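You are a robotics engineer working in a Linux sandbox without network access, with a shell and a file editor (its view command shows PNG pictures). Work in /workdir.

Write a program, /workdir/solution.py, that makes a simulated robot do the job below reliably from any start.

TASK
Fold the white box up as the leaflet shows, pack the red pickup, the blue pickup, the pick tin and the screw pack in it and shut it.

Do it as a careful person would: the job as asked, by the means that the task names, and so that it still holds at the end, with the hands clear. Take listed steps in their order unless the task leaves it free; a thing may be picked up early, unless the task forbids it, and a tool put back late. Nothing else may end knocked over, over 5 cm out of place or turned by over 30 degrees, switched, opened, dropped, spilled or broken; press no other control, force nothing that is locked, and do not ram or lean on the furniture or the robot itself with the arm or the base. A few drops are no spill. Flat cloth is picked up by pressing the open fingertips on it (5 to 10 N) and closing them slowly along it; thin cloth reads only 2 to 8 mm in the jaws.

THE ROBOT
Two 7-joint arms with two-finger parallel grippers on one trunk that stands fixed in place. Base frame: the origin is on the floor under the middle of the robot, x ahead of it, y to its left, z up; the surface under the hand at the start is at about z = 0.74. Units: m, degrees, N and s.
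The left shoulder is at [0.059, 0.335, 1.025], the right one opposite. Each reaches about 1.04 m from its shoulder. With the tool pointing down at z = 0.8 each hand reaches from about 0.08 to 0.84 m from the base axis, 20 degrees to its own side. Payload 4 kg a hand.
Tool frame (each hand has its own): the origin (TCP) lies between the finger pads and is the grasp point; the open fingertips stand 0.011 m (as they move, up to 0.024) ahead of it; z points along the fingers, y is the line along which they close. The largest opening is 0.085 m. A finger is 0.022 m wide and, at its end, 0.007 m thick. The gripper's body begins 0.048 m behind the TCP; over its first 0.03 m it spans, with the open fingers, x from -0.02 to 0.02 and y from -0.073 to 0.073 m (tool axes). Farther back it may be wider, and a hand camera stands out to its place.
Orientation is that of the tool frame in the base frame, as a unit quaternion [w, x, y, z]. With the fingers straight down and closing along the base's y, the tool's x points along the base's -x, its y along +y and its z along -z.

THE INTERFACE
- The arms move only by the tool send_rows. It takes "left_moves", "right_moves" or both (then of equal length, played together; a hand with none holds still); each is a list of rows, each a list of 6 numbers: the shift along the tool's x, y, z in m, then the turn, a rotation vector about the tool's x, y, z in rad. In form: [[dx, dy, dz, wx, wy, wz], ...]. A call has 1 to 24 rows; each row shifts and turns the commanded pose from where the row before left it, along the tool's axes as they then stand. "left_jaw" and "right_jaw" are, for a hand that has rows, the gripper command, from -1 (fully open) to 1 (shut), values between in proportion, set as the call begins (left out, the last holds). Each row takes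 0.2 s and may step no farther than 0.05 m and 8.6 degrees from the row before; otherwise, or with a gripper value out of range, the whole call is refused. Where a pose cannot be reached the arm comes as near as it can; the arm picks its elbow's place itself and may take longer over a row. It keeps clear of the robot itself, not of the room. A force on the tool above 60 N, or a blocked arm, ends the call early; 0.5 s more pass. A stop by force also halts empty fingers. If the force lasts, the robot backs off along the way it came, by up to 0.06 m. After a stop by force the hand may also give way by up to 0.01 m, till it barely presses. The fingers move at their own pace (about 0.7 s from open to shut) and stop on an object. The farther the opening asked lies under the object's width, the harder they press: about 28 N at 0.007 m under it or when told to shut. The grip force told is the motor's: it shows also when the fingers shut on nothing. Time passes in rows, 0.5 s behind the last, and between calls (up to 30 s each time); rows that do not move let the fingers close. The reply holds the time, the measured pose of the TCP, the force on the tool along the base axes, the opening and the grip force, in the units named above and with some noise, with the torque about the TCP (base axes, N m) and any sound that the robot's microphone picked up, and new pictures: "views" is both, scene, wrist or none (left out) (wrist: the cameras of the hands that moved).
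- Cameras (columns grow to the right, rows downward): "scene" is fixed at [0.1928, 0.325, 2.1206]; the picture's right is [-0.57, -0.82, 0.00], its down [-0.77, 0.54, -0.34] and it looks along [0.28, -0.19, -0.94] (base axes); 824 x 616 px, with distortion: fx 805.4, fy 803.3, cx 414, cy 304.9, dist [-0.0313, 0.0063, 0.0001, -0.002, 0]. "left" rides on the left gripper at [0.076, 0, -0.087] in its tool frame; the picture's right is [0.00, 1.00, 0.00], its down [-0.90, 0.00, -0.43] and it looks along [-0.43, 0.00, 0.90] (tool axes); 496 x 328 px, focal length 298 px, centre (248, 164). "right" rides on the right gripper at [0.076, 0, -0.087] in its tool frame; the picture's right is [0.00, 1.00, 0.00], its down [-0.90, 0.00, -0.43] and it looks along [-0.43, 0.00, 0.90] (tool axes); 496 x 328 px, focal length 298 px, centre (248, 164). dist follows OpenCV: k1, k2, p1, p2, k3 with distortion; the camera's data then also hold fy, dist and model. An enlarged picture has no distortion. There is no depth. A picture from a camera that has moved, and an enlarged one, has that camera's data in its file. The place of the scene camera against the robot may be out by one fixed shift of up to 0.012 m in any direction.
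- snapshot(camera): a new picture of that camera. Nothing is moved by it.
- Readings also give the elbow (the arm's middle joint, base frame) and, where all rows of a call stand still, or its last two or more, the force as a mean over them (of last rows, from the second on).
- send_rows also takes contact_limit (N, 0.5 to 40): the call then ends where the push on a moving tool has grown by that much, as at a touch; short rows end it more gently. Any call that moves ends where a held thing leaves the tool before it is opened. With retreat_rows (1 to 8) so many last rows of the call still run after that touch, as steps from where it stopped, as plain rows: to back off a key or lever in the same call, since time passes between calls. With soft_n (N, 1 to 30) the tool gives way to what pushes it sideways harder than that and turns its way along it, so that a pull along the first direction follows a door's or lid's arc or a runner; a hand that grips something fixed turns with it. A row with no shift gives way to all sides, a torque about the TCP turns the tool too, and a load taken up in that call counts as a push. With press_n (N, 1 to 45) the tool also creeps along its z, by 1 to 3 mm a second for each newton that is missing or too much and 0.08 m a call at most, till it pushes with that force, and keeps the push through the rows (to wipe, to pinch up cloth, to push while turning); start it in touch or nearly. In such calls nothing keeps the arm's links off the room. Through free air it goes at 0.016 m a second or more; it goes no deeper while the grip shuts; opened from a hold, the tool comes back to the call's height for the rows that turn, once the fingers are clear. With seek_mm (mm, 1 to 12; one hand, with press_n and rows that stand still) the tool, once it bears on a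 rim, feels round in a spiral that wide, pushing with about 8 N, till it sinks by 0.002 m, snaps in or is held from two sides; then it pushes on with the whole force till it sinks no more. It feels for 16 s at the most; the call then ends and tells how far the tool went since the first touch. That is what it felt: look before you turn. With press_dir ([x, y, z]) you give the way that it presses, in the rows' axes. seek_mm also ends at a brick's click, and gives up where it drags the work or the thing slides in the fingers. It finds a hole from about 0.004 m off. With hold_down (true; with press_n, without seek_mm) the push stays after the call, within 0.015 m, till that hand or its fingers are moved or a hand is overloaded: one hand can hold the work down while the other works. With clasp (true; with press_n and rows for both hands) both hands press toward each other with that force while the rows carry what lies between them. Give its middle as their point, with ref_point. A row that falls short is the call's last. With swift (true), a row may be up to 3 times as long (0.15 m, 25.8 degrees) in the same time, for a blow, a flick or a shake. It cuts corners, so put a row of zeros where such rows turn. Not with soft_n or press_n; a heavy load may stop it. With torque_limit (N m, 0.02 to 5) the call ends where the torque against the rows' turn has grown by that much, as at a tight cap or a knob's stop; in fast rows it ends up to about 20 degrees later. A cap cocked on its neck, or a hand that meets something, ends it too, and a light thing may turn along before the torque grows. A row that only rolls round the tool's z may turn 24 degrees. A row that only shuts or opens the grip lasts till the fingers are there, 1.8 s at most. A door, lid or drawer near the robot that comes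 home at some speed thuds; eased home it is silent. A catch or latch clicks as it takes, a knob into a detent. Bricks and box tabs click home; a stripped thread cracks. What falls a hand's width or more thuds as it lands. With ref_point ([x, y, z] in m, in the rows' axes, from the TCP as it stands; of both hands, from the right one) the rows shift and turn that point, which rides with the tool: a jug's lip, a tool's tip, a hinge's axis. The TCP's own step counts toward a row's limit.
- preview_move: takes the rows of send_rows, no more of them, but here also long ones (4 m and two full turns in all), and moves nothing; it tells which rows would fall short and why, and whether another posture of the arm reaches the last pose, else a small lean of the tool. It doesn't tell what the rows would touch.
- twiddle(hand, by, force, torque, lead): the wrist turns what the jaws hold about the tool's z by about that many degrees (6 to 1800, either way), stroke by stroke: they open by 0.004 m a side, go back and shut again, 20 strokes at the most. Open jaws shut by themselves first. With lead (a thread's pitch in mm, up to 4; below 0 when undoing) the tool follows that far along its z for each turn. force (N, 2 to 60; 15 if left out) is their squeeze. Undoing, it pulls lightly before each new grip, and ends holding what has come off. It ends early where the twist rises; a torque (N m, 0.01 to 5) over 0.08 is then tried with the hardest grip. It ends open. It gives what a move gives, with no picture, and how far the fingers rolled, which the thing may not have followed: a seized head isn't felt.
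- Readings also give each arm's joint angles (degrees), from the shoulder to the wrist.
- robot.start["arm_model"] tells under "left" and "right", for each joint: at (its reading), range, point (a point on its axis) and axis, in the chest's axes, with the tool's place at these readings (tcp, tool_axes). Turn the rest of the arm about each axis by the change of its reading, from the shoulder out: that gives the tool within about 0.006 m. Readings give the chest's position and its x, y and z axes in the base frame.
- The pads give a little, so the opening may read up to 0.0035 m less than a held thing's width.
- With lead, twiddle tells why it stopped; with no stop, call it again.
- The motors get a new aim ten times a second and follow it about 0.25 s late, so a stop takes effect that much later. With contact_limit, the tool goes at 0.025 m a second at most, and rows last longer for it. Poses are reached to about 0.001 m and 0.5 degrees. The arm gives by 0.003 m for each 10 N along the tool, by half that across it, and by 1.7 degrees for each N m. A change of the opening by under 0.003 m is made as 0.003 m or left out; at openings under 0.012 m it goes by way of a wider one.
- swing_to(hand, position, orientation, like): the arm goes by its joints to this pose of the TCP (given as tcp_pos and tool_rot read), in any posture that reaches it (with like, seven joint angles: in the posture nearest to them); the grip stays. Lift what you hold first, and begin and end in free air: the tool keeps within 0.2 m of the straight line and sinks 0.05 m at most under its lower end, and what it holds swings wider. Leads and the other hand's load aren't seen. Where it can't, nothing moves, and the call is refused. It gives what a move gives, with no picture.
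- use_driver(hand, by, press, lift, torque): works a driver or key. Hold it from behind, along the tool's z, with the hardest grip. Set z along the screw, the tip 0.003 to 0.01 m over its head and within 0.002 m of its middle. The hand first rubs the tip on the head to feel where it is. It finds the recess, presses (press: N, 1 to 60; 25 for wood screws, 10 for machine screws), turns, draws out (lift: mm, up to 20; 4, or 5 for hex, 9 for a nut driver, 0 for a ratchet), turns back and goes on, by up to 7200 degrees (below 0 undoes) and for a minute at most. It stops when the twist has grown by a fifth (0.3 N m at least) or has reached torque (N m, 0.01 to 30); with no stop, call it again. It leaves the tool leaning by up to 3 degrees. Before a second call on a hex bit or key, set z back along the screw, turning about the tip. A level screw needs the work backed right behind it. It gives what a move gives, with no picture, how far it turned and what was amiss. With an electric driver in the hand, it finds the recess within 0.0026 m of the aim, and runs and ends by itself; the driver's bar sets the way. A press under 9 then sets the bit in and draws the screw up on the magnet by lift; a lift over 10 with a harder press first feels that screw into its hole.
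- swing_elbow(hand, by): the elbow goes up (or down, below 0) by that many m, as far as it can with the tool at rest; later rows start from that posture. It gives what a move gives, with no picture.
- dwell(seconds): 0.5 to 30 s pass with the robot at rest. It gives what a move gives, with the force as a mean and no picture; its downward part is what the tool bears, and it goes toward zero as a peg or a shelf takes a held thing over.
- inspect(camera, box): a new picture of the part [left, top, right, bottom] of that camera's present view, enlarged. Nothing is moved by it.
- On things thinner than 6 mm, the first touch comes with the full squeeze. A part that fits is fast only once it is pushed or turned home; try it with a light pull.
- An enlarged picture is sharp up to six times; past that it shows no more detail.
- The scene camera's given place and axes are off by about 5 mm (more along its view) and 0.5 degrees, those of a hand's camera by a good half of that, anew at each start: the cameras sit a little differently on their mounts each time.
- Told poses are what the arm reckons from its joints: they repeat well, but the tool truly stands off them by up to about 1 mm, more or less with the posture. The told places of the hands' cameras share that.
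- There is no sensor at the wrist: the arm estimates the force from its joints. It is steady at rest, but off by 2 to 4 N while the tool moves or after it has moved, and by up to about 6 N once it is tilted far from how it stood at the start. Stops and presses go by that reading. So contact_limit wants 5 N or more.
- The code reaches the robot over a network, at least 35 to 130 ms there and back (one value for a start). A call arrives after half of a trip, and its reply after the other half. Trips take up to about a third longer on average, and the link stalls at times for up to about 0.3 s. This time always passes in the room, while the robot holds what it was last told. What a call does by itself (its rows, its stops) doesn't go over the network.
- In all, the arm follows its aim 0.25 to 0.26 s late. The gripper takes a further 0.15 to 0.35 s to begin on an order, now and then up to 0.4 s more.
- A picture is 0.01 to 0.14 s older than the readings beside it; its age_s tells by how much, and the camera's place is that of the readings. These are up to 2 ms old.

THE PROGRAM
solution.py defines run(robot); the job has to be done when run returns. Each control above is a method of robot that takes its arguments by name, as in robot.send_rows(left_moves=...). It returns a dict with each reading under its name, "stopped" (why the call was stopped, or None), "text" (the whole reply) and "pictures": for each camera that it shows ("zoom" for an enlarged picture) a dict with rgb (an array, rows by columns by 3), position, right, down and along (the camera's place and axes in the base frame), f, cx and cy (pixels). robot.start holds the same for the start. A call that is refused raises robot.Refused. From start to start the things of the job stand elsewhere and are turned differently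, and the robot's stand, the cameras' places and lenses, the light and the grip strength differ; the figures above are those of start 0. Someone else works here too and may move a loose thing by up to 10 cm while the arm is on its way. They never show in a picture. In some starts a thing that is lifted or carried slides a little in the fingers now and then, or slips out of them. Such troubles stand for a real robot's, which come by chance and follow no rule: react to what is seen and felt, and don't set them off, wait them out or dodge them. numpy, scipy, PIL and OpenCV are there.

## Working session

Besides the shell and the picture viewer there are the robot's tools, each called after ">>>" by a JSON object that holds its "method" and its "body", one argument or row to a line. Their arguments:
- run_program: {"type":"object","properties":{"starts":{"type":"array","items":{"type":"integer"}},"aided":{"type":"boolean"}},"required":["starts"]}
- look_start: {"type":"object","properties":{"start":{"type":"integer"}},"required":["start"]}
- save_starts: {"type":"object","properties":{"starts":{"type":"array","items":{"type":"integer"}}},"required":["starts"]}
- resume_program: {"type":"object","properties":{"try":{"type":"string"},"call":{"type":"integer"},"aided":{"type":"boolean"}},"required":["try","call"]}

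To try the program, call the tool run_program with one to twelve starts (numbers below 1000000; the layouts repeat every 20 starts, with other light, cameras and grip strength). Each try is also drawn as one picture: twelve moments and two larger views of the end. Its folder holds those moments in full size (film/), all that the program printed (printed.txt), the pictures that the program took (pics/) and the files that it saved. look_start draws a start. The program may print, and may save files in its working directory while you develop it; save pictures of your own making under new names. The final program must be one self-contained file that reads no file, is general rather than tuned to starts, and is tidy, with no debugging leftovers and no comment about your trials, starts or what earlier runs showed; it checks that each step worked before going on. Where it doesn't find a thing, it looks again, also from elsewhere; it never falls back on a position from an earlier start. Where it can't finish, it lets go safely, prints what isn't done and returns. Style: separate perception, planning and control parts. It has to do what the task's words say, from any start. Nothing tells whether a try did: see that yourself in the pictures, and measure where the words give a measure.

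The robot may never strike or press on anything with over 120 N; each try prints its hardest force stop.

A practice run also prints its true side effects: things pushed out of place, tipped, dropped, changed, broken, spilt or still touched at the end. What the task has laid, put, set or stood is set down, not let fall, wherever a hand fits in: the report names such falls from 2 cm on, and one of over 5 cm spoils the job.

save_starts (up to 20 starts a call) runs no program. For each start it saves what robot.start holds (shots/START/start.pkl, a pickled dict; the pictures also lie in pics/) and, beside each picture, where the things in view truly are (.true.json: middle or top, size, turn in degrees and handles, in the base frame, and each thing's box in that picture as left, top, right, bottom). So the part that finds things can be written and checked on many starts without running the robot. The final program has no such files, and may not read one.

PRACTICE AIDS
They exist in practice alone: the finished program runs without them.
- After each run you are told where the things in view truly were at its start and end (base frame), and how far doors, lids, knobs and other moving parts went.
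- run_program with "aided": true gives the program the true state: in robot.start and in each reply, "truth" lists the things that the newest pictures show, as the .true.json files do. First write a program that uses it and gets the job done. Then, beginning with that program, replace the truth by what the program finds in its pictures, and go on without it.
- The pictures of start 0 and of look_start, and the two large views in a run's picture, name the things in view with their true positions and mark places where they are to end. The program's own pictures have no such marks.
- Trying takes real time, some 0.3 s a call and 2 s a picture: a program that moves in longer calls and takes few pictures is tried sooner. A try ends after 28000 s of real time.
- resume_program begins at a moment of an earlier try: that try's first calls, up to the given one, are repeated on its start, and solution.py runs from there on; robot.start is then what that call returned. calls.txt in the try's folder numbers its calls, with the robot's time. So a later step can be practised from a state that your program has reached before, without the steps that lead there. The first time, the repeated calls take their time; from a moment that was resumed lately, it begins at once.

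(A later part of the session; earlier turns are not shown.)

```bash
cd /workdir && ls && wc -l src/*.py && cat mk | head -80
```

```text
__pycache__
dev
keep
mk
old
pics
pr
ps
runs
shots
sm
solution.py
src
start0
tools
   137 src/aid.py
   287 src/p0_models.py
   533 src/p1_perception.py
   549 src/p2_planning.py
   204 src/p3_control.py
   661 src/p4_job.py
  2371 total
#!/usr/bin/env python3
"""mk [truth] [last=N] [from=RUN:STEP] [at=RUN:CALL exp=FILE] [final]"""
import sys,glob,pickle,zlib,base64,py_compile,os
os.chdir('/workdir'); a=dict((x.split('=')+[1])[:2] for x in sys.argv[1:])
s=''.join(open(f).read() for f in sorted(glob.glob('src/p*.py')))
def rundir(r):
    r,_,k=r.partition('.'); return sorted(glob.glob(f'runs/{r}_start{k or "*"}'))[0]
if 'final' not in a:
    first,res,n0=0,'None',0
    if 'from' in a or 'at' in a:
        r,first=a.get('from',a.get('at')).split(':'); d=rundir(r)
        if 'at' in a:
            n0=int(first); first,dyn=pickle.load(open(f'{d}/calls.pkl','rb'))[n0]; _,st=pickle.load(open(f'{d}/state{first}.pkl','rb')); st=st[:2]+pickle.loads(dyn)
        else: n0,st=pickle.load(open(f'{d}/state{first}.pkl','rb'))
        print('resume',os.path.basename(d),'call',n0)
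        res=f"__import__('pickle').loads(__import__('zlib').decompress(__import__('base64').b64decode({base64.b64encode(zlib.compress(pickle.dumps(st)))!r})))"
    s+=f"\nTRUTH={'truth' in a}; FIRST={first}; LAST={a.get('last',99)}; N0={n0}; EXPERIMENT=None\nRESUME={res}\n"+open('src/aid.py').read()
    if 'exp' in a: s+='\n'+open(a['exp']).read()+'\nEXPERIMENT=experiment\n'
open('solution.py','w').write(s); py_compile.compile('solution.py',doraise=True)
```

```bash
cd /workdir && cat src/p4_job.py
```

```text
# --------------------------------------------------------------------------------------------
# Control: the job, step by step
# --------------------------------------------------------------------------------------------

SHUT = 0.0
ATTEMPTS = 3
PICK_ATTEMPTS = 8
OVER_BENCH = 40.0   # the height at which things are carried while the box is flat
OVER_WALLS = 68.0   # and once its walls stand
OVER_THINGS = 42.0  # from this height on a finger feels its way down to the bench
PLAY = 5.5          # a thing may lie so far off its place in the box
CREASE_TIME = 5.0   # a fold keeps more of its angle when it is held for a few seconds
FRONT_SQUEEZES = (9.5, 8, 11, 9, 12)                    # how far a fingertip aims into an edge that it is to lift
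SIDE_SQUEEZES = {'near': (10, 14, 12, 17, 10), 'far': (17, 19, 15, 21, 17)}
SIDE_HOLDS = {'near': (38, 12), 'far': (-38, -25)}      # where the other hand holds the floor down meanwhile
LOOK_SPIN = {'left': 180, 'right': -90}
SIDES = ('near_side', 'far_side')
FRONT = ('front', 'top', 'inner')
FRONT_EARS = ('near_front_ear', 'far_front_ear')
BACK_EARS = ('far_back_ear', 'near_back_ear')
DOUBLED_FRONT = dict(front=90, top=80, inner=100, near_side=89, far_side=89, near_front_ear=90, far_front_ear=90)
PARKED = {'left': tool((-20, 220, 260), attitude(180)), 'right': tool((-30, -230, 180), attitude(-90))}
AT_EASE = tool((430, -200, 200), attitude(-90))     # the right hand, in the bench frame
SURVEY_STATIONS = (   # for the left and the right camera: the point looked at, distance, spin and tilt
    (((400, 290, 0), 450, 180, 0), ((400, -130, 0), 450, -180, 0)),
    (((500, 260, 0), 480, 90, 0), ((500, 20, 0), 480, -90, -20)),
    (((560, 300, 0), 480, 0, 22), ((560, 0, 0), 480, 0, 22)))
SEARCH_STATIONS = tuple(((x, y, 0), 420, -40, tilt) for x, y, tilt in (
    (480, -120, 10), (700, -120, 30), (380, -250, 0), (540, 60, 25), (650, -300, 30)))

Step = namedtuple('Step', 'name action hinges')


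class Job:
    def __init__(self, robot):
        self.robot = robot
        self.mishaps = (Trouble, robot.Refused, ValueError, ArithmeticError, cv2.error)
        self.arms = Arms(robot)
        self.cameras = {hand: Camera(robot.start['pictures'][hand]['rgb']) for hand in HANDS}
        self.bench = None
        self.carton = None
        self.items = {}
        self.disturbed = set()  # the things that have fallen or been pushed, and may lie any way up
        self.packed = set()

    def steps(self):
        return [
            Step('find the box and the things', self.survey, ()),
            Step('lay the blank out with room around it', self.make_room, ()),
            Step('fold the sides up', self.fold_sides, SIDES),
            Step('fold the front ears in', self.fold_front_ears, FRONT_EARS),
            Step('raise the front wall and lock the inner wall', self.fold_front, FRONT),
            Step('fold the back ears in', self.fold_back_ears, BACK_EARS),
            Step('raise the back wall and fold the wings and the tuck flap', self.fold_lid, ('back', *PINCHES)),
            Step('pack the things', self.pack, ('back',)),
            Step('shut the lid', self.shut, ('back', 'lid', *PINCHES)),
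        ]

    # Looking

    def view(self, hand):
        self.arms.wait(0.5)
        picture = self.robot.snapshot(camera=hand)['pictures'][hand]
        return View(self.cameras[hand], picture, self.arms.reading)

    def look(self, hand, target, distance, spin=None, tilt=0, height=200, others=None):
        goal = look_pose(target, distance, LOOK_SPIN[hand] if spin is None else spin, tilt)
        self.arms.travel({hand: goal, **(others or {})}, height, {hand: FULL_OPENING})
        return self.view(hand)

    def measure(self, hand, hinges=(), target=(0, 40, 0), distance=370, height=110, others=None):
        """Look at the box, from farther off if need be, and update its pose and these hinges' angles."""
        for farther, spin in ((0, 0), (70, 25), (110, -25)):
            view = self.look(hand, target, distance + farther, LOOK_SPIN[hand] + spin, height=height, others=others)
            if fit_carton(self.carton, [view], hinges):
                self.arms.frame = self.carton.frame
                return view
        raise Trouble('the box cannot be made out')

    def take_stock(self, hinges):
        """Look at the whole box, with the right hand out of the way."""
        self.arms.frame = self.carton.frame
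        self.measure('left', hinges, (0, 80, 0), 430, height=230, others={'right': PARKED['right']})

    @staticmethod
    def achieve(action, done, failure, attempts=ATTEMPTS):
        """Do something till it is done, a few times at most."""
        for attempt in range(attempts):
            if not done():
                action(attempt)
        if not done():
            raise Trouble(failure)

    def angle(self, name):
        return self.carton.angles[name]

    def survey(self):
        arms = self.arms
        arms.frame = np.eye(4)
        views = [self.view(hand) for hand in HANDS]
        arms.unwind('left', look_pose((520, 240, 0), 470, 0, 22))
        arms.unwind('right', look_pose((590, -150, 0), 490, 0, 28))
        views += [self.view(hand) for hand in HANDS]
        for left, right in SURVEY_STATIONS:
            arms.travel({'left': look_pose(*left), 'right': look_pose(*right)}, 280)
            views += [self.view(hand) for hand in HANDS]
            blank = find_blank(views[-6:])
            if blank is not None:
                break
        else:
            raise Trouble('the blank is not to be seen')
        self.carton = Carton(blank)
        arms.frame = level_pose(*apply(blank, (0, 60, 0))[:2], 0)
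        views.append(self.look('left', (0, 0, 0), 380, 90, height=250,
                               others={'right': look_pose((0, -380, 0), 400, -180)}))
        views.append(self.view('right'))
        views.append(self.look('right', (-20, -150, 0), 380, -90, height=250,
                               others={'left': look_pose((-20, 150, 0), 400, 180)}))
        views.append(self.view('left'))
        calibrate_cameras(self.carton, views)
        for name in ITEMS:
            sightings = [item for item in (find_item(view, name) for view in views) if item is not None]
            if sightings:
                self.items[name] = sightings[-1]
        self.bench = Bench(views, self.carton.frame, self.items.values())
        for name in ITEMS.keys() - self.items.keys():
            self.locate(name)
            self.bench = Bench(views, self.carton.frame, self.items.values())

    def obstacles(self, name):
        others = [item for item in self.items.values() if item.name != name]
        return Obstacles(self.bench, self.carton, others, self.arms.aims['left'])

    def peer(self, frame):
        """A picture from this pose of the right hand, however it is turned."""
        self.arms.travel({'right': frame}, 170, {'right': FULL_OPENING}, by_joints=True)
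        return self.view('right')

    def whereabouts(self, name):
        """Where to look for a thing: where it last was, and then wherever its colour shows on the bench."""
        if name in self.items:
            yield self.items[name].middle
        for station in SEARCH_STATIONS:
            outline = silhouette(self.peer(look_pose(*station)), name, np.array(station[0]), 330)
            if outline is not None:
                yield outline.mean(0)

    def locate(self, name):
        """Find a thing that may lie any way up, by looking at it from four sides."""
        self.arms.frame = np.eye(4)
        obstacles = self.obstacles(name)
        for point in self.whereabouts(name):
            views = []
            for side in range(4):
                views.append(self.peer(viewpoints(raised(point[:2], 15), obstacles)[side]))
                outline = silhouette(views[-1], name, point, 160)
                point = point if outline is None else outline.mean(0)
            self.arms.travel({'right': AT_EASE}, 170, by_joints=True)
            item = fit_item(views, name, point, self.carton)
            if item is not None:
                self.items[name] = item
                self.disturbed.discard(name)
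                return
        raise Trouble(f'the {name} is not to be seen')

    # Making room

    def make_room(self):
        site, in_way = choose_folding_site(self.bench, self.carton.frame, self.items)
        self.arms.frame = self.carton.frame
        if in_way:
            self.arms.travel({'left': PARKED['left']}, 200)
        for name in in_way:
            self.put_aside(name, room_to_fold(self.carton.frame, site))
        self.arms.frame = site
        self.measure('left', others={'right': PARKED['right']}, height=180)

        def arrived():
            way, swing = difference(site, self.carton.frame)
            return norm(way) < 7 and np.degrees(norm(swing)) < 2.5

        self.achieve(lambda attempt: self.drag_blank(site, min(5 + 2 * attempt, 9)),
                     arrived, 'the blank does not slide', 5)

    def drag_blank(self, site, depth):
        """Press on both ends of the blank and slide it."""
        arms, start = self.arms, self.carton.frame
        arms.frame = np.eye(4)
        arms.travel({hand: drag_pose(hand, start, 10) for hand in HANDS}, 90, dict.fromkeys(HANDS, SHUT))
        arms.move({hand: drag_pose(hand, start, -depth) for hand in HANDS}, step=4)
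        path = slide_path(start, site)
        arms.move({hand: [drag_pose(hand, frame, -depth) for frame in path] for hand in HANDS}, step=8)
        arms.move({hand: drag_pose(hand, site, 15) for hand in HANDS}, step=5)
        self.carton.frame = arms.frame = site
        self.measure('left', others={'right': shift(z=100) @ inv(site) @ drag_pose('right', site, 0)})

    def feel_for_bench(self, hand):
        """Lower a fingertip beside the blank; its height on the bench, or None if something lies below it."""
        if self.arms.nudge(hand, z=8 - OVER_THINGS, step=5, touch=9):
            return None
        return self.arms.touch_down(hand, 14) or 0

    def clear_lanes(self):
        """Find the things afresh, and put aside those that have come to lie where the fingers work."""
        self.let_go()
        site = self.carton.frame
        self.arms.travel({'left': site @ PARKED['left']}, 200)
        for name in ITEMS:
            self.sight(name)
            if lies_in_lanes(self.items[name], site):
                self.put_aside(name, room_to_fold(site, site))
        self.take_stock(SIDES)

    # Leaflet steps 2 to 5

    def fold_sides(self):
        for end, worker in (('near', 'right'), ('far', 'left')):
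            name = f'{end}_side'
            self.achieve(lambda attempt: self.fold_side(end, worker),
                         lambda: self.angle(name) > 62, f'the {end} side does not stay up')

    def fold_side(self, end, worker):
        arms, sign, holder = self.arms, ENDS[end], OTHER[worker]
        spot = SIDE_HOLDS[end]
        arms.travel({worker: side_finger(sign, SIDE_EDGE + 7, OVER_THINGS), holder: hold_pose(holder, spot, 8)},
                    110, dict.fromkeys(HANDS, SHUT))
        z = self.feel_for_bench(worker)
        if z is None:
            return self.clear_lanes()
        arms.press_down(holder, hold_pose(holder, spot), 36)
        if self.angle(f'{end}_side') < 12:
            self.lift_side(end, worker, z)
        arms.move({worker: side_sweep(sign, z, range(15, 46, 10))}, step=5)
        arms.move({worker: side_sweep(sign, z, range(57, 148, 10))}, step=7)
        arms.wait(CREASE_TIME)
        away = [side_finger(sign, 118, 38), side_finger(sign, 118, 70)]
        arms.move({worker: side_sweep(sign, z, (120, 100)) + away}, step=10)
        arms.lift_off(holder)
        self.carton.angles[f'{end}_side'] = 78
        self.measure('left', SIDES, others={'right': tool((-35, -150, 110), HOLD_ATTITUDE['right'])})

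    def lift_side(self, end, worker, z):
        """Push a fingertip against the edge of a flat side and lift it by friction; again if it slips."""
        arms, sign, holder = self.arms, ENDS[end], OTHER[worker]
        held, edge = arms.aim(holder), SIDE_EDGE
        for squeeze in SIDE_SQUEEZES[end]:
            arms.move({worker: [side_arc(sign, edge, z, 0, depth) for depth in (-6, 0, squeeze)],
                       holder: [held, held, shift(x=0.45 * sign * squeeze) @ held]}, step=3)
            edge = sign * arms.tip(worker)[0]
            rise = (*range(6, 43, 6), *[42] * 8)
            arms.move({worker: [side_arc(sign, edge, z, angle, squeeze) for angle in rise]}, step=3)
            held_back = sign * arms.lag(worker)[0] > 3
            arms.move({worker: [side_arc(sign, edge, z, 42, -6), side_finger(sign, edge + 6, z + 25),
                                side_finger(sign, edge + 6, z + 2)], holder: held}, step=10)
            if held_back:
                return

    def hold_floor(self):
        if self.arms.tip('left')[2] > 20:
            self.arms.travel({'left': shift(z=8) @ FLOOR_HOLD}, 110, {'left': SHUT})
        self.arms.press_down('left', FLOOR_HOLD, 30)

    def fold_front_ears(self):
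        self.hold_floor()
        self.fold_ears(FRONT_EARS, 'right', 140, (0, -40, 0))

    def fold_ears(self, names, hand, overfold, target):
        def action(attempt):
            for name in names:
                if self.angle(name) < 66:
                    self.fold_ear(name, hand, overfold + 6 * attempt)
            self.measure(hand, names + SIDES, target, 330)

        self.achieve(action, lambda: min(map(self.angle, names)) >= 66, 'an ear does not stay folded in')

    def fold_ear(self, name, hand, overfold):
        end = name.split('_')[0]
        rotation = attitude(0, 20, -120) if hand == 'right' else attitude(180, 20, 90 + 30 * ENDS[end])
        side = min(self.angle(f'{end}_side') + 2, 90)
        self.arms.travel({hand: ear_finger(name, side, -5, rotation, 5)}, 75, {hand: SHUT})
        forth = [ear_finger(name, side, angle, rotation) for angle in np.linspace(0, overfold, 15)]
        self.arms.move({hand: forth}, step=8)
        self.arms.wait(CREASE_TIME)
        back = [ear_finger(name, side, angle, rotation) for angle in np.linspace(overfold - 15, 65, 5)]
        self.arms.move({hand: back + [shift(z=40) @ back[-1]]}, step=12)
        self.carton.angles[name] = 82

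    def fold_front(self):
        self.achieve(self.raise_front, lambda: self.angle('front') > 25, 'the front wall does not rise')
        self.achieve(self.lock_inner_wall, self.tabs_clicked, 'the tabs do not click home')
        self.carton.angles.update(DOUBLED_FRONT)
        self.measure('left', others={'right': backed_off(TRAY_GRIP, 110)})

    def tabs_clicked(self):
        return self.arms.clicks >= 2

    def raise_front(self, attempt):
        arms = self.arms
        arms.travel({'right': front_arc(OVER_THINGS, 0, -5.5)}, 90, {'right': SHUT})
        z = self.feel_for_bench('right')
        if z is None:
            return self.clear_lanes()
        self.hold_floor()
< truncated lines 305-345 >
...0)
            self.measure('right', FRONT, (0, -60, 0), 340, height=130)

    def pinch_front(self, stages):
        """Squeeze the inner wall against the front wall; True if it lies flat on it."""
        for opening, z, lean in stages:
            self.arms.move({'right': [roll_pinch(opening, z, lean)] * 3}, step=4, openings={'right': opening})
        return self.arms.width('right') < 11.5

    def press_tabs_home(self):
        """The pinching hand pushes down, and the other presses on the wall's top till the tabs click."""
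        arms = self.arms
        arms.move({'right': roll_pinch(SHUT, 7, 0)}, step=3)
        if not self.tabs_clicked():
            y = arms.tip('right')[1] + 2.5
            aside = ridge_presser(y + 80, 80)
            arms.lift_off('left')
            arms.move({'left': [aside, ridge_presser(y, 62)]}, step=25)
            for z in range(42, 1, -4):
                if not self.tabs_clicked() and arms.force('left')[2] < 49:
                    arms.move({'left': ridge_presser(y, z)}, step=3)
            arms.move({'left': [ridge_presser(y, 66), aside]}, step=15)
        arms.move({'right': roll_pinch(SHUT, 25, 0)}, step=6)

    # Leaflet steps 6 to 8

    def grip_tray(self):
        arms = self.arms
        if arms.tip('right')[2] > 40:
            arms.travel({'right': backed_off(TRAY_GRIP, 80)}, 100, {'right': 30})
            arms.move({'right': TRAY_GRIP}, step=20)
            arms.grip('right', SHUT)
        if not 1 < arms.width('right') < 6:
            raise Trouble('the right hand has no hold on the tray')

    def fold_back_ears(self):
        arms = self.arms
        self.grip_tray()
        site = choose_packing_site(self.bench, self.carton.frame, self.items)
        arms.move({'right': inv(arms.frame) @ site @ TRAY_GRIP}, step=10)
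        self.carton.frame = arms.frame = site
        self.measure('left')
        self.fold_ears(BACK_EARS, 'left', 150, (0, 70, 0))

    def fold_lid(self):
        self.grip_tray()
        for name in PINCHES:
            self.achieve(lambda attempt: self.fold_lid_part(name, 4 * attempt),
                         lambda: self.angle(name) > 42 and self.angle('back') > 26, f'the {name} does not stay folded')
        self.arms.grip('right', 25)
        self.arms.withdraw('right', 70)

    def fold_lid_part(self, name, more):
        arms = self.arms
        pinch = self.pinch_lid(name)
        if self.angle('back') < 26:
            arms.move({'left': folded('back', back=90) @ pinch}, step=10)
            arms.wait(3)
        if name == 'flap':
            stages = [(80 - angle * 35 / 108, angle) for angle in np.linspace(0, 108 + more, 19)]
            release = [(45, angle) for angle in range(108, 59, -8)]
        else:
            stages = [(86, angle) for angle in np.linspace(0, 104 + more, 14)]
            release = [(86 - (104 - angle) / 2, angle) for angle in range(104, 55, -8)]
        arms.move({'left': [folded(name, back=back, **{name: angle}) @ pinch for back, angle in stages]}, step=15)
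        arms.wait(3)
        arms.move({'left': [folded(name, back=back, **{name: angle}) @ pinch for back, angle in release]}, step=15)
        arms.grip('left', 30)
        arms.withdraw('left', 60)
        self.carton.angles.update({'back': 38, name: 57})
        self.measure('left', ('back', name), (0, 120, 0), 430, height=230)

    def pinch_lid(self, name):
        """Scoop the lid up by the top edge of one of its flaps and pinch that; returns the pinch."""
        arms = self.arms
        tilt = 10 if self.angle('back') < 15 else 0
        start = self.angle('back') - (3 if tilt else 8)
        grip = arms.aim('right')
        if tilt:
            arms.move({'right': [tray_tilt(start, share * tilt) @ grip for share in (0.25, 0.5, 0.75, 1)]}, step=5)
        behind = scoop_pose(name, start, tilt, 12)
        arms.travel({'left': backed_off(behind, 50)}, 190, {'left': SCOOP_OPENING})
        arms.move({'left': behind}, step=25)
        rise = np.linspace(start, 70, int((70 - start) / 6) + 2)
        upright = folded('back', back=79) @ pinch_pose(name)
        arms.move({'left': [scoop_pose(name, back, tilt) for back in rise] + [upright],
                   'right': [tray_tilt(back, tilt) @ grip for back in rise]}, step=20)
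        arms.grip('left', SHUT)
        if not 1 < arms.width('left') < 6:
            raise Trouble('the left hand has no hold on the lid')
        return pinch_pose(name)

    # Packing

    def sight(self, name):
        """Find a thing afresh; one look from close above does if it stands as it stood."""
        arms = self.arms
        for _ in range(3):
            item = self.items[name]
            if name in self.disturbed or not item.stands_upright():
                break
            arms.frame = np.eye(4)
            over = backed_off(grasp_pose(choose_grasp(item, self.obstacles(name))), 75)
            arms.travel({'right': over}, 90, {'right': FULL_OPENING})
            seen = find_item(self.view('right'), name, item.middle)
            if seen is None:
                break
            self.items[name] = seen
            if norm(seen.middle - item.middle) < 15:
                return
        if name in self.disturbed and self.walls_stand():
            arms.frame = self.carton.frame
            self.measure('right', (), (0, -10, 0), 300)
        self.locate(name)

    def walls_stand(self):
        return self.angle('near_side') > 45

    def pick(self, name, attempt):
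        """Find a thing, grip it with the right hand and raise it; True if it is held."""
        arms = self.arms
        self.sight(name)
        item, obstacles = self.items[name], self.obstacles(name)
        grasp = choose_grasp(item, obstacles)
        target = grasp_pose(grasp)
        self.disturbed.add(name)
        if obstacles.gap(target, grasp.opening) < (2 if attempt % 2 else -2):
            self.draw_clear(item, obstacles.way_out(item))
            return False
        arms.travel({'right': backed_off(target, 30)}, OVER_WALLS + 10, {'right': grasp.opening})
        arms.move({'right': target}, step=5, touch=8)
        if norm(difference(arms.aim('right'), target)[0]) < 7:
            arms.grip('right', item.width - 5)
            arms.nudge('right', z=32, step=10)
            if self.holding():
                arms.load = grasp
                return True
        arms.grip('right', grasp.opening)
        arms.withdraw('right', 50)
        return False

    def draw_clear(self, item, way):
        """Press on a thing that leaves no room for a finger beside it, and slide it."""
        arms = self.arms
        above = tool(apply(item.frame, (0, 0, item.height)) + (0, 0, 12), attitude(-90))
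        arms.travel({'right': above}, OVER_WALLS + 10, {'right': SHUT})
        if arms.touch_down('right', 26) is not None:
            arms.press_down('right', arms.aim('right'), 12)
            arms.nudge('right', *way, step=3)
        arms.nudge('right', z=70, step=20)

    def holding(self):
        return self.arms.squeeze('right') > 4

    def carry(self, target):
        """Take the held thing to `target` and set it down; True if it got there."""
        arms = self.arms
        item, place = arms.load.item, holding_pose(arms.load, target)
        height = OVER_WALLS if self.walls_stand() else OVER_BENCH
        dangle = item.frame[2, 3] - item.corners()[:, 2].min()
        with suppress(Slip):
            arms.travel({'right': shift(z=height - target[2, 3]) @ place}, height + dangle)
            if self.holding():
                arms.move({'right': shift(z=25) @ place}, step=15)
                arms.move({'right': place}, step=5, touch=7)
                if self.holding():
                    self.disturbed.discard(item.name)
        arms.load = None
        self.items[item.name] = item.at(shift(*arms.tip('right') - apply(place, (0, 0, TIP))) @ target)
        arms.grip('right', item.width + 6)
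        arms.nudge('right', z=max(20, 95 - arms.tip('right')[2]), step=20)
        return item.name not in self.disturbed

    def put_aside(self, name, keep_clear):
        for attempt in range(PICK_ATTEMPTS):
            if self.pick(name, attempt):
                if self.carry(choose_parking(self.bench, self.arms.load, self.items, keep_clear)):
                    return
        raise Trouble(f'the {name} cannot be moved aside')

    def pack(self):
        self.take_stock(('back',))
        self.arms.travel({'left': shift(z=150) @ PARKED['left']}, 250)
        for name in ITEMS:
            for attempt in range(PICK_ATTEMPTS):
                if name not in self.packed and self.pick(name, attempt):
                    self.stow(name, PLAY + attempt)
            if name in self.disturbed:
                self.sight(name)
            if not lies_in_box(self.items[name], self.carton.frame):
                raise Trouble(f'the {name} is not in the box')

    def stow(self, name, play):
        """Set the held thing in its place; with a slanted grip, set it where it can be taken square."""
        grasp, box = self.arms.load, self.carton.frame
        if grasp.pitch or grasp.roll:
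            self.carry(choose_parking(self.bench, grasp, self.items, [apply(box, np.r_[TRAY_RIM * 1.3, LID_RIM])]))
        elif self.carry(place_in_box(name, box)):
            self.look_into_box(name)
            if misplacement(self.items[name], self.carton.frame) < play:
                self.packed.add(name)

    def look_into_box(self, name):
        """Find the box again, and the thing that has just been set down in it."""
        self.arms.frame = self.carton.frame
        for target in ((0, -10, 0), (-50, 30, 0), (60, -60, 0)):
            view = self.measure('right', (), target, 300)
            if not self.items[name].stands_upright():
                break
            seen = find_item(view, name, self.carton.frame[:3, 3], 100)
            if seen is not None:
                self.items[name] = seen
                return
        self.locate(name)

    # Leaflet step 9

    def shut(self):
        self.take_stock(('back',))
        self.achieve(self.lower_lid, lambda: self.lid_swing() > 175 and min(map(self.angle, PINCHES)) > 45,
                     'the lid does not stay shut')

    def lid_swing(self):
        return self.angle('back') + self.angle('lid')

    def lower_lid(self, attempt):
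        if self.lid_swing() < 140:
            self.lead_wings_in()
        if self.lid_swing() > 140:
            if self.lid_swing() < 165:
                self.tuck_flap()
            self.press_lid(181 + 2 * attempt)

    def lead_wings_in(self):
        arms = self.arms
        start = self.angle('back') - 12
        arms.travel({'left': shift(z=70) @ lid_raiser(start, 12), 'right': front_stop(-86)},
                    190, {'left': LID_OPENING, 'right': SHUT})
        arms.move({'left': lid_raiser(start, 12), 'right': front_stop(-78.5)}, step=20)
        arms.move({'left': [lid_raiser(swing) for swing in (*np.linspace(start, 90, 14), 95, 102, 110, 116)]}, step=20)
        arms.move({'left': lid_clasp(116, 112), 'right': shift(-20, -32, 38) @ front_stop(-78.5)}, step=20)
        arms.move({'right': [tool((-130, -80, 110), attitude(-45, 25, -120)), wing_finger(116, 114)]})
        arms.move({'left': lid_clasp(116, 78), 'right': wing_finger(116, 79)}, step=5)
        lowering = range(120, 157, 4)
        arms.move({'left': [lid_clasp(swing, 78) for swing in lowering],
                   'right': [wing_finger(swing, 79) for swing in lowering]}, step=8)
        arms.move({'left': lid_clasp(156, 95), 'right': wing_finger(156, 95)}, step=5)
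        arms.move({'left': lid_clasp(131, 100), 'right': shift(z=80) @ wing_finger(156, 110)})
        self.carton.angles.update(back=90, lid=65, near_wing=90, far_wing=90)
        self.measure('right', ('back', 'lid', *PINCHES), (0, -30, 0), 350,
                     height=170, others={'left': back_stop(130, 120)})

    def tuck_flap(self):
        arms = self.arms
        arms.travel({'left': back_stop(90), 'right': backed_off(tucker(155, 50), 20)},
                    150, {'left': SHUT, 'right': TUCK_OPENING})
        arms.move({'left': back_stop(77.5), 'right': tucker(155, 50)}, step=10)
        arms.move({'right': [tucker(155, flap) for flap in np.linspace(60, TUCK_ANGLE, 8)]}, step=5)
        arms.move({'right': [tucker(swing, TUCK_ANGLE) for swing in (160, 164, 168)]}, step=4)
        arms.move({'right': [backed_off(tucker(168, 95), distance) for distance in (6, 40)]}, step=10)

    def press_lid(self, swing):
        arms = self.arms
        arms.travel({'right': lid_presser(168, 25)}, 100, {'right': SHUT})
        arms.move({'right': [lid_presser(angle) for angle in (168, 174, 178, swing)]}, step=4)
        arms.wait(2)
        arms.move({'right': lid_presser(swing, 80), 'left': back_stop(130, 120)}, step=20)
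        self.carton.angles.update(back=88, lid=92, near_wing=88, far_wing=88, flap=87)
        hinges = ('lid', *PINCHES)
        above = self.measure('right', hinges, (0, -30, 0), 330, height=150, others={'left': PARKED['left']})
        aslant = self.look('right', (0, -40, 30), 300, tilt=-35, height=150)
        fit_carton(self.carton, [above, aslant], hinges)

    # When a step goes wrong

    def let_go(self):
        """Put back what is carried, open the fingers, and take both hands up and away."""
        arms = self.arms
        arms.frame = np.eye(4)
        if arms.load:
            with suppress(*self.mishaps):
                self.carry(arms.load.item.frame)
            arms.load = None
        for hand in sorted(HANDS, key=lambda hand: -arms.tip(hand)[2]):
            with suppress(*self.mishaps):
                if arms.width(hand) > 1:
                    arms.grip(hand, min(arms.width(hand) + 20, FULL_OPENING))
                if arms.tip(hand)[2] < 180:
                    arms.withdraw(hand, 50)
                    arms.nudge(hand, z=max(0, 200 - arms.tip(hand)[2]), step=25)
            with suppress(*self.mishaps):
                if arms.wound_up(hand):
                    arms.unwind(hand, shift(z=max(0, 200 - arms.tip(hand)[2])) @ arms.aim(hand))

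    def perform(self, step):
        """Do a step; if it goes wrong, look how the box stands and try again."""
        for attempt in range(ATTEMPTS):
            try:
                if attempt and self.bench is not None:
                    self.take_stock(step.hinges)
                return step.action()
            except self.mishaps as trouble:
                print(f'Trouble while trying to {step.name}: {trouble}.')
                self.let_go()
        raise Trouble(f'the robot could not {step.name}')


def run(robot):
    job = Job(robot)
    steps = job.steps()
    for index, step in enumerate(steps):
        try:
            job.perform(step)
        except Trouble as trouble:
            print(f'Stopped: {trouble}. Not done:', '; '.join(step.name for step in steps[index:]))
            return
    print('The box is folded, packed and shut.')
```

```bash
cd /workdir && sed -n 296,350p src/p4_job.py && cat src/p3_control.py
```

```text
        return self.arms.clicks >= 2

    def raise_front(self, attempt):
        arms = self.arms
        arms.travel({'right': front_arc(OVER_THINGS, 0, -5.5)}, 90, {'right': SHUT})
        z = self.feel_for_bench('right')
        if z is None:
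            return self.clear_lanes()
        self.hold_floor()
        self.crease_wall_top(z - 0.8)   # pressed on the bench, the fingertip gets below the card's lower corner
        arms.move({'right': [front_finger(-195, 40, 20), front_finger(-190, 15, 35)]}, step=10)
        arms.move({'right': [front_sweep(9, 35, 95), front_sweep(9, 35)]}, step=5)
        forth = [front_sweep(angle, np.interp(angle, (20, 100), (35, 20))) for angle in np.linspace(15, 107, 24)]
        arms.move({'right': forth}, step=7)
        arms.wait(4)
        back = [front_sweep(angle, 25) for angle in range(100, 49, -10)]
        arms.move({'right': back + [front_finger(-175, 80, 25)]}, step=20)
        self.carton.angles.update(front=45, top=26, inner=5)
        self.measure('right', ('front', 'top'), (0, -60, 0), 340, height=130)

    def crease_wall_top(self, z):
        """Push a fingertip against the edge of the flat inner wall and lift it by friction; again if it slips."""
        arms = self.arms
        for squeeze in FRONT_SQUEEZES:
            arms.move({'right': [front_arc(z, 0, -5.5), front_arc(z, 0, squeeze)]}, step=3)
            slack = squeeze + arms.lag('right')[1]
            if slack > squeeze - 3:
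                break
            arms.move({'right': [front_arc(z, angle, depth + slack) for angle, depth in FRONT_LIFT]}, step=4)
            if arms.lag('right')[1] < -2.5:
                arms.move({'right': [front_arc(z, angle, depth + slack) for angle, depth in FRONT_CREASE]}, step=4)
                arms.move({'right': front_arc(z, 35, -10)}, step=10)
                return
            arms.move({'right': [front_arc(z, 16, -12), front_arc(z + 3, 0, -8)]}, step=10)
        arms.move({'right': front_arc(z, 0, -15)}, step=10)

    def lock_inner_wall(self, attempt):
        arms, path = self.arms, roll_path(self.angle('top') + self.angle('inner'), 14 * (attempt > 0))
        self.hold_floor()
        arms.travel({'right': path[0]}, 130, {'right': ROLL_OPENING})
        arms.move({'right': path[1:5]}, step=6)
        arms.move({'right': path[5:]}, step=4)
        for stages in (ROLL_PINCHES, ROLL_PINCHES[2:], ROLL_PINCHES[2:]):
            if not self.tabs_clicked() and self.pinch_front(stages):
                self.press_tabs_home()
        arms.grip('right', 40)
        arms.move({'right': roller(-53, 80, 40)}, step=20)
        arms.lift_off('left')
        if not self.tabs_clicked():
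            self.carton.angles.update(front=50, top=30, inner=30)
            self.measure('right', FRONT, (0, -60, 0), 340, height=130)

    def pinch_front(self, stages):
        """Squeeze the inner wall against the front wall; True if it lies flat on it."""
        for opening, z, lean in stages:

# --------------------------------------------------------------------------------------------
# Control: moving the arms
# --------------------------------------------------------------------------------------------

class Arms:
    """Sends tool paths to the robot. Poses are given in `frame`, which is a pose on the bench."""

    MOST_ROWS = 24
    MOST_STEP = 45.0
    MOST_TURN = 8.0

    def __init__(self, robot):
        self.robot = robot
        self.reading = robot.start
        self.frame = np.eye(4)
        self.aims = {hand: tool_pose(self.reading, hand) for hand in HANDS}
        self.models = {hand: ArmModel(robot.start, hand) for hand in HANDS}
        self.clicks = 0
        self.load = None    # the grasp of the thing in the right hand

    def aim(self, hand):
        return inv(self.frame) @ self.aims[hand]

    def tip(self, hand):
        return apply(inv(self.frame) @ tool_pose(self.reading, hand), (0, 0, TIP))

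    def lag(self, hand):
        """How far the fingertip stands off its aim."""
        return self.tip(hand) - apply(self.aim(hand), (0, 0, TIP))

    def width(self, hand):
        return self.reading[f'{hand}_width'] * 1000

    def force(self, hand):
        return self.frame[:3, :3].T @ self.reading[f'{hand}_wrist_force']

    def squeeze(self, hand):
        return self.reading[f'{hand}_finger_force']

    def take(self, reading):
        self.reading = reading
        self.clicks += sum(line.count('click') for line in reading['text'].splitlines() if 'heard' in line)

    def wait(self, seconds):
        self.take(self.robot.dwell(seconds=seconds))

    def grip(self, hand, opening):
        self.move({hand: [self.aim(hand)] * 2}, openings={hand: opening})

    def nudge(self, hand, x=0, y=0, z=0, **options):
        return self.move({hand: shift(x, y, z) @ self.aim(hand)}, **options)

    def withdraw(self, hand, distance):
        self.move({hand: backed_off(self.aim(hand), distance)}, step=20)

    def move(self, paths, step=40, openings=None, touch=None):
        """Follow a pose or a list of poses with each hand named. True if it ended at a touch of `touch` N."""
        paths = {hand: [self.frame @ frame for frame in np.reshape(path, (-1, 4, 4))] for hand, path in paths.items()}
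        rows = self._rows(paths, step)
        if not self._hands_clear(rows, openings or {}):
            raise Trouble('the hands would run into each other')
        return self._play(rows, openings or {}, touch)

    def travel(self, goals, height, openings=None, by_joints=False):
        """Go to these poses through the air, one hand after the other, with the fingertips at `height` or above."""
        openings = openings or {}
        paths = {hand: transit(hand, self.aims[hand], self.frame @ goal, height) for hand, goal in goals.items()}
        for order in (list(paths), list(paths)[::-1]):
            plan = {hand: [self.aims[hand]] * (len(paths[hand]) * place) + paths[hand]
                    for place, hand in enumerate(order)}
            if self._hands_clear(self._rows(plan, self.MOST_STEP), openings, 10):
                break
        else:
            raise Trouble("the hands are in each other's way")
        for hand in order:
            jaws = {hand: openings[hand]} if hand in openings else {}
            path = paths[hand]
            if by_joints or hand == 'left':
                if norm(path[0][:3, 3] - self.aims[hand][:3, 3]) > 1:
                    self._play(self._rows({hand: path[:1]}, self.MOST_STEP), {}, None)
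                self._swing(hand, path[1:-1])
                path = path[-1:]
            self._play(self._rows({hand: path}, self.MOST_STEP), jaws, None)

    def wound_up(self, hand):
        joints = self.reading[f'{hand}_joint angles']
        return abs(joints[4]) > MOST_FOREARM_ROLL + 15 or abs(joints[6]) > 172

    def unwind(self, hand, goal):
        """Swing to a pose in the posture from which the wrist can make all the job's turns."""
        self._swing_to(hand, goal, self.models[hand].upright_posture(goal, HOME_POSTURE))

    def _swing(self, hand, path):
        """Go along a path by the joints, with the elbow up and the forearm not turned over."""
        way, swing = difference(self.aims[hand], path[-1])
        stride = 1 if norm(way) > 300 or norm(swing) > 1.7 else 2 if norm(way) > 150 or norm(swing) > 0.6 else 4
        joints = np.array(self.reading[f'{hand}_joint angles'])
        for index, frame in enumerate(path, 1):
            joints = self.models[hand].upright_posture(frame, joints)
            if index % stride == 0:
                self._swing_to(hand, frame, joints)

    def _swing_to(self, hand, frame, joints):
        x, y, z, w = Rotation.from_matrix(frame[:3, :3]).as_quat()
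        self.take(self.robot.swing_to(hand=hand, position=((frame[:3, 3] + (0, 0, BENCH_HEIGHT)) / 1000).tolist(),
                                      orientation=[w, x, y, z], like=joints.tolist()))
        if self.reading['stopped']:
            self._resume_from_stop({}, 0)
            raise Trouble(f"the arm was stopped ({self.reading['stopped']})")
        self.aims[hand] = frame

    def _rows(self, paths, step):
        """Both hands' paths cut into equally many short steps, beginning with their present aims."""
        rows = {hand: [self.aims[hand]] for hand in paths}
        for index in range(max(map(len, paths.values()))):
            legs = {hand: (rows[hand][-1], path[min(index, len(path) - 1)]) for hand, path in paths.items()}
            count = max(max(norm(way) / step, np.degrees(norm(swing)) / self.MOST_TURN)
                        for way, swing in (difference(*leg) for leg in legs.values()))
            count = max(1, int(np.ceil(count - 1e-6)))
            for hand, leg in legs.items():
                rows[hand] += [blend(*leg, (k + 1) / count) for k in range(count)]
        return rows

    def _hands_clear(self, rows, openings, margin=-3):
        count = len(next(iter(rows.values())))
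        gaps = []
        for index in sorted({0, *range(count - 1, 0, -max(1, count // 16))}):
            state = [(rows[hand][index] if hand in rows else tool_pose(self.reading, hand),
                      openings.get(hand, self.width(hand))) for hand in HANDS]
            gaps.append(hand_gap(*state[0], *state[1]))
        return min(gaps) >= min(margin, gaps[0] - 3, max(gaps[-1], 0) - 3)

    def _play(self, rows, openings, touch):
        count = len(next(iter(rows.values()))) - 1
        done = 0
        while done < count:
            last = min(count, done + self.MOST_ROWS)
            call = {f'{hand}_jaw': float(np.clip(1 - 2 * opening / FULL_OPENING, -1, 1))
                    for hand, opening in openings.items()}
            for hand, frames in rows.items():
                frames = [self.aims[hand]] + frames[done + 1:last + 1]
                call[f'{hand}_moves'] = [np.concatenate(difference(a, b)) * (1e-3, 1e-3, 1e-3, 1, 1, 1)
                                         for a, b in zip(frames, frames[1:])]
                call[f'{hand}_moves'] = np.array(call[f'{hand}_moves']).tolist()
            if touch:
                call['contact_limit'] = touch
            self.take(self.robot.send_rows(**call))
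            reason = self.reading['stopped']
            if not reason:
                self.aims.update({hand: frames[last] for hand, frames in rows.items()})
                self._check_tracking(rows)
                done = last
                continue
            number = re.search(r'row (\d+)', reason)
            done = min(last, done + int(number.group(1))) if number else last
            self._resume_from_stop(rows, done)
            if 'held thing' in reason:
                if self.load:
                    raise Slip(f'the {self.load.item.name} has slipped out')
                rest = {hand: frames[min(done + 1, count):] for hand, frames in rows.items()}
                return self._play(self._rows(rest, self.MOST_STEP), openings, touch)
            if touch and 'changed' in reason:
                return True
            raise Trouble(f'the arm was stopped ({reason})')
        return False

    def _resume_from_stop(self, rows, row):
        """A stop takes both hands' aims back to about where the hands are."""
        for hand in HANDS:
            here = tool_pose(self.reading, hand)
            if hand in rows:
                start, end = rows[hand][row - 1:row + 1]
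                way = end[:3, 3] - start[:3, 3]
                if norm(way) > 0.1:
                    here = blend(start, end, (here[:3, 3] - start[:3, 3]) @ way / (way @ way))
            self.aims[hand] = here

    def _check_tracking(self, hands):
        for hand in hands:
            way, swing = difference(self.aims[hand], tool_pose(self.reading, hand))
            give = 1 + norm(self.force(hand)) / 40
            if norm(way) > 28 * give or np.degrees(norm(swing)) > 7 * give:
                self.aims[hand] = tool_pose(self.reading, hand)
                raise Trouble(f'the {hand} hand cannot follow its path')

    def touch_down(self, hand, depth):
        """Lower the fingertips till they touch something; their height then, or None."""
        return self.tip(hand)[2] if self.nudge(hand, z=-depth, step=2, touch=6) else None

    def press_down(self, hand, contact, force):
        """Push on what the fingers touch at the pose `contact`; the push stays till the hand is moved."""
        depth = force / 4.5
        for _ in range(2):
            self.move({hand: shift(z=-depth) @ contact}, step=4)
            depth = np.clip(depth * force / max(self.force(hand)[2], 6), 3, 24)
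        self.move({hand: shift(z=-depth) @ contact}, step=4)

    def lift_off(self, hand):
        """Take a hand that presses on the box's floor off it."""
        if self.tip(hand)[2] < 20:
            self.nudge(hand, z=45, step=10)
            self.aims[hand] = tool_pose(self.reading, hand)
```

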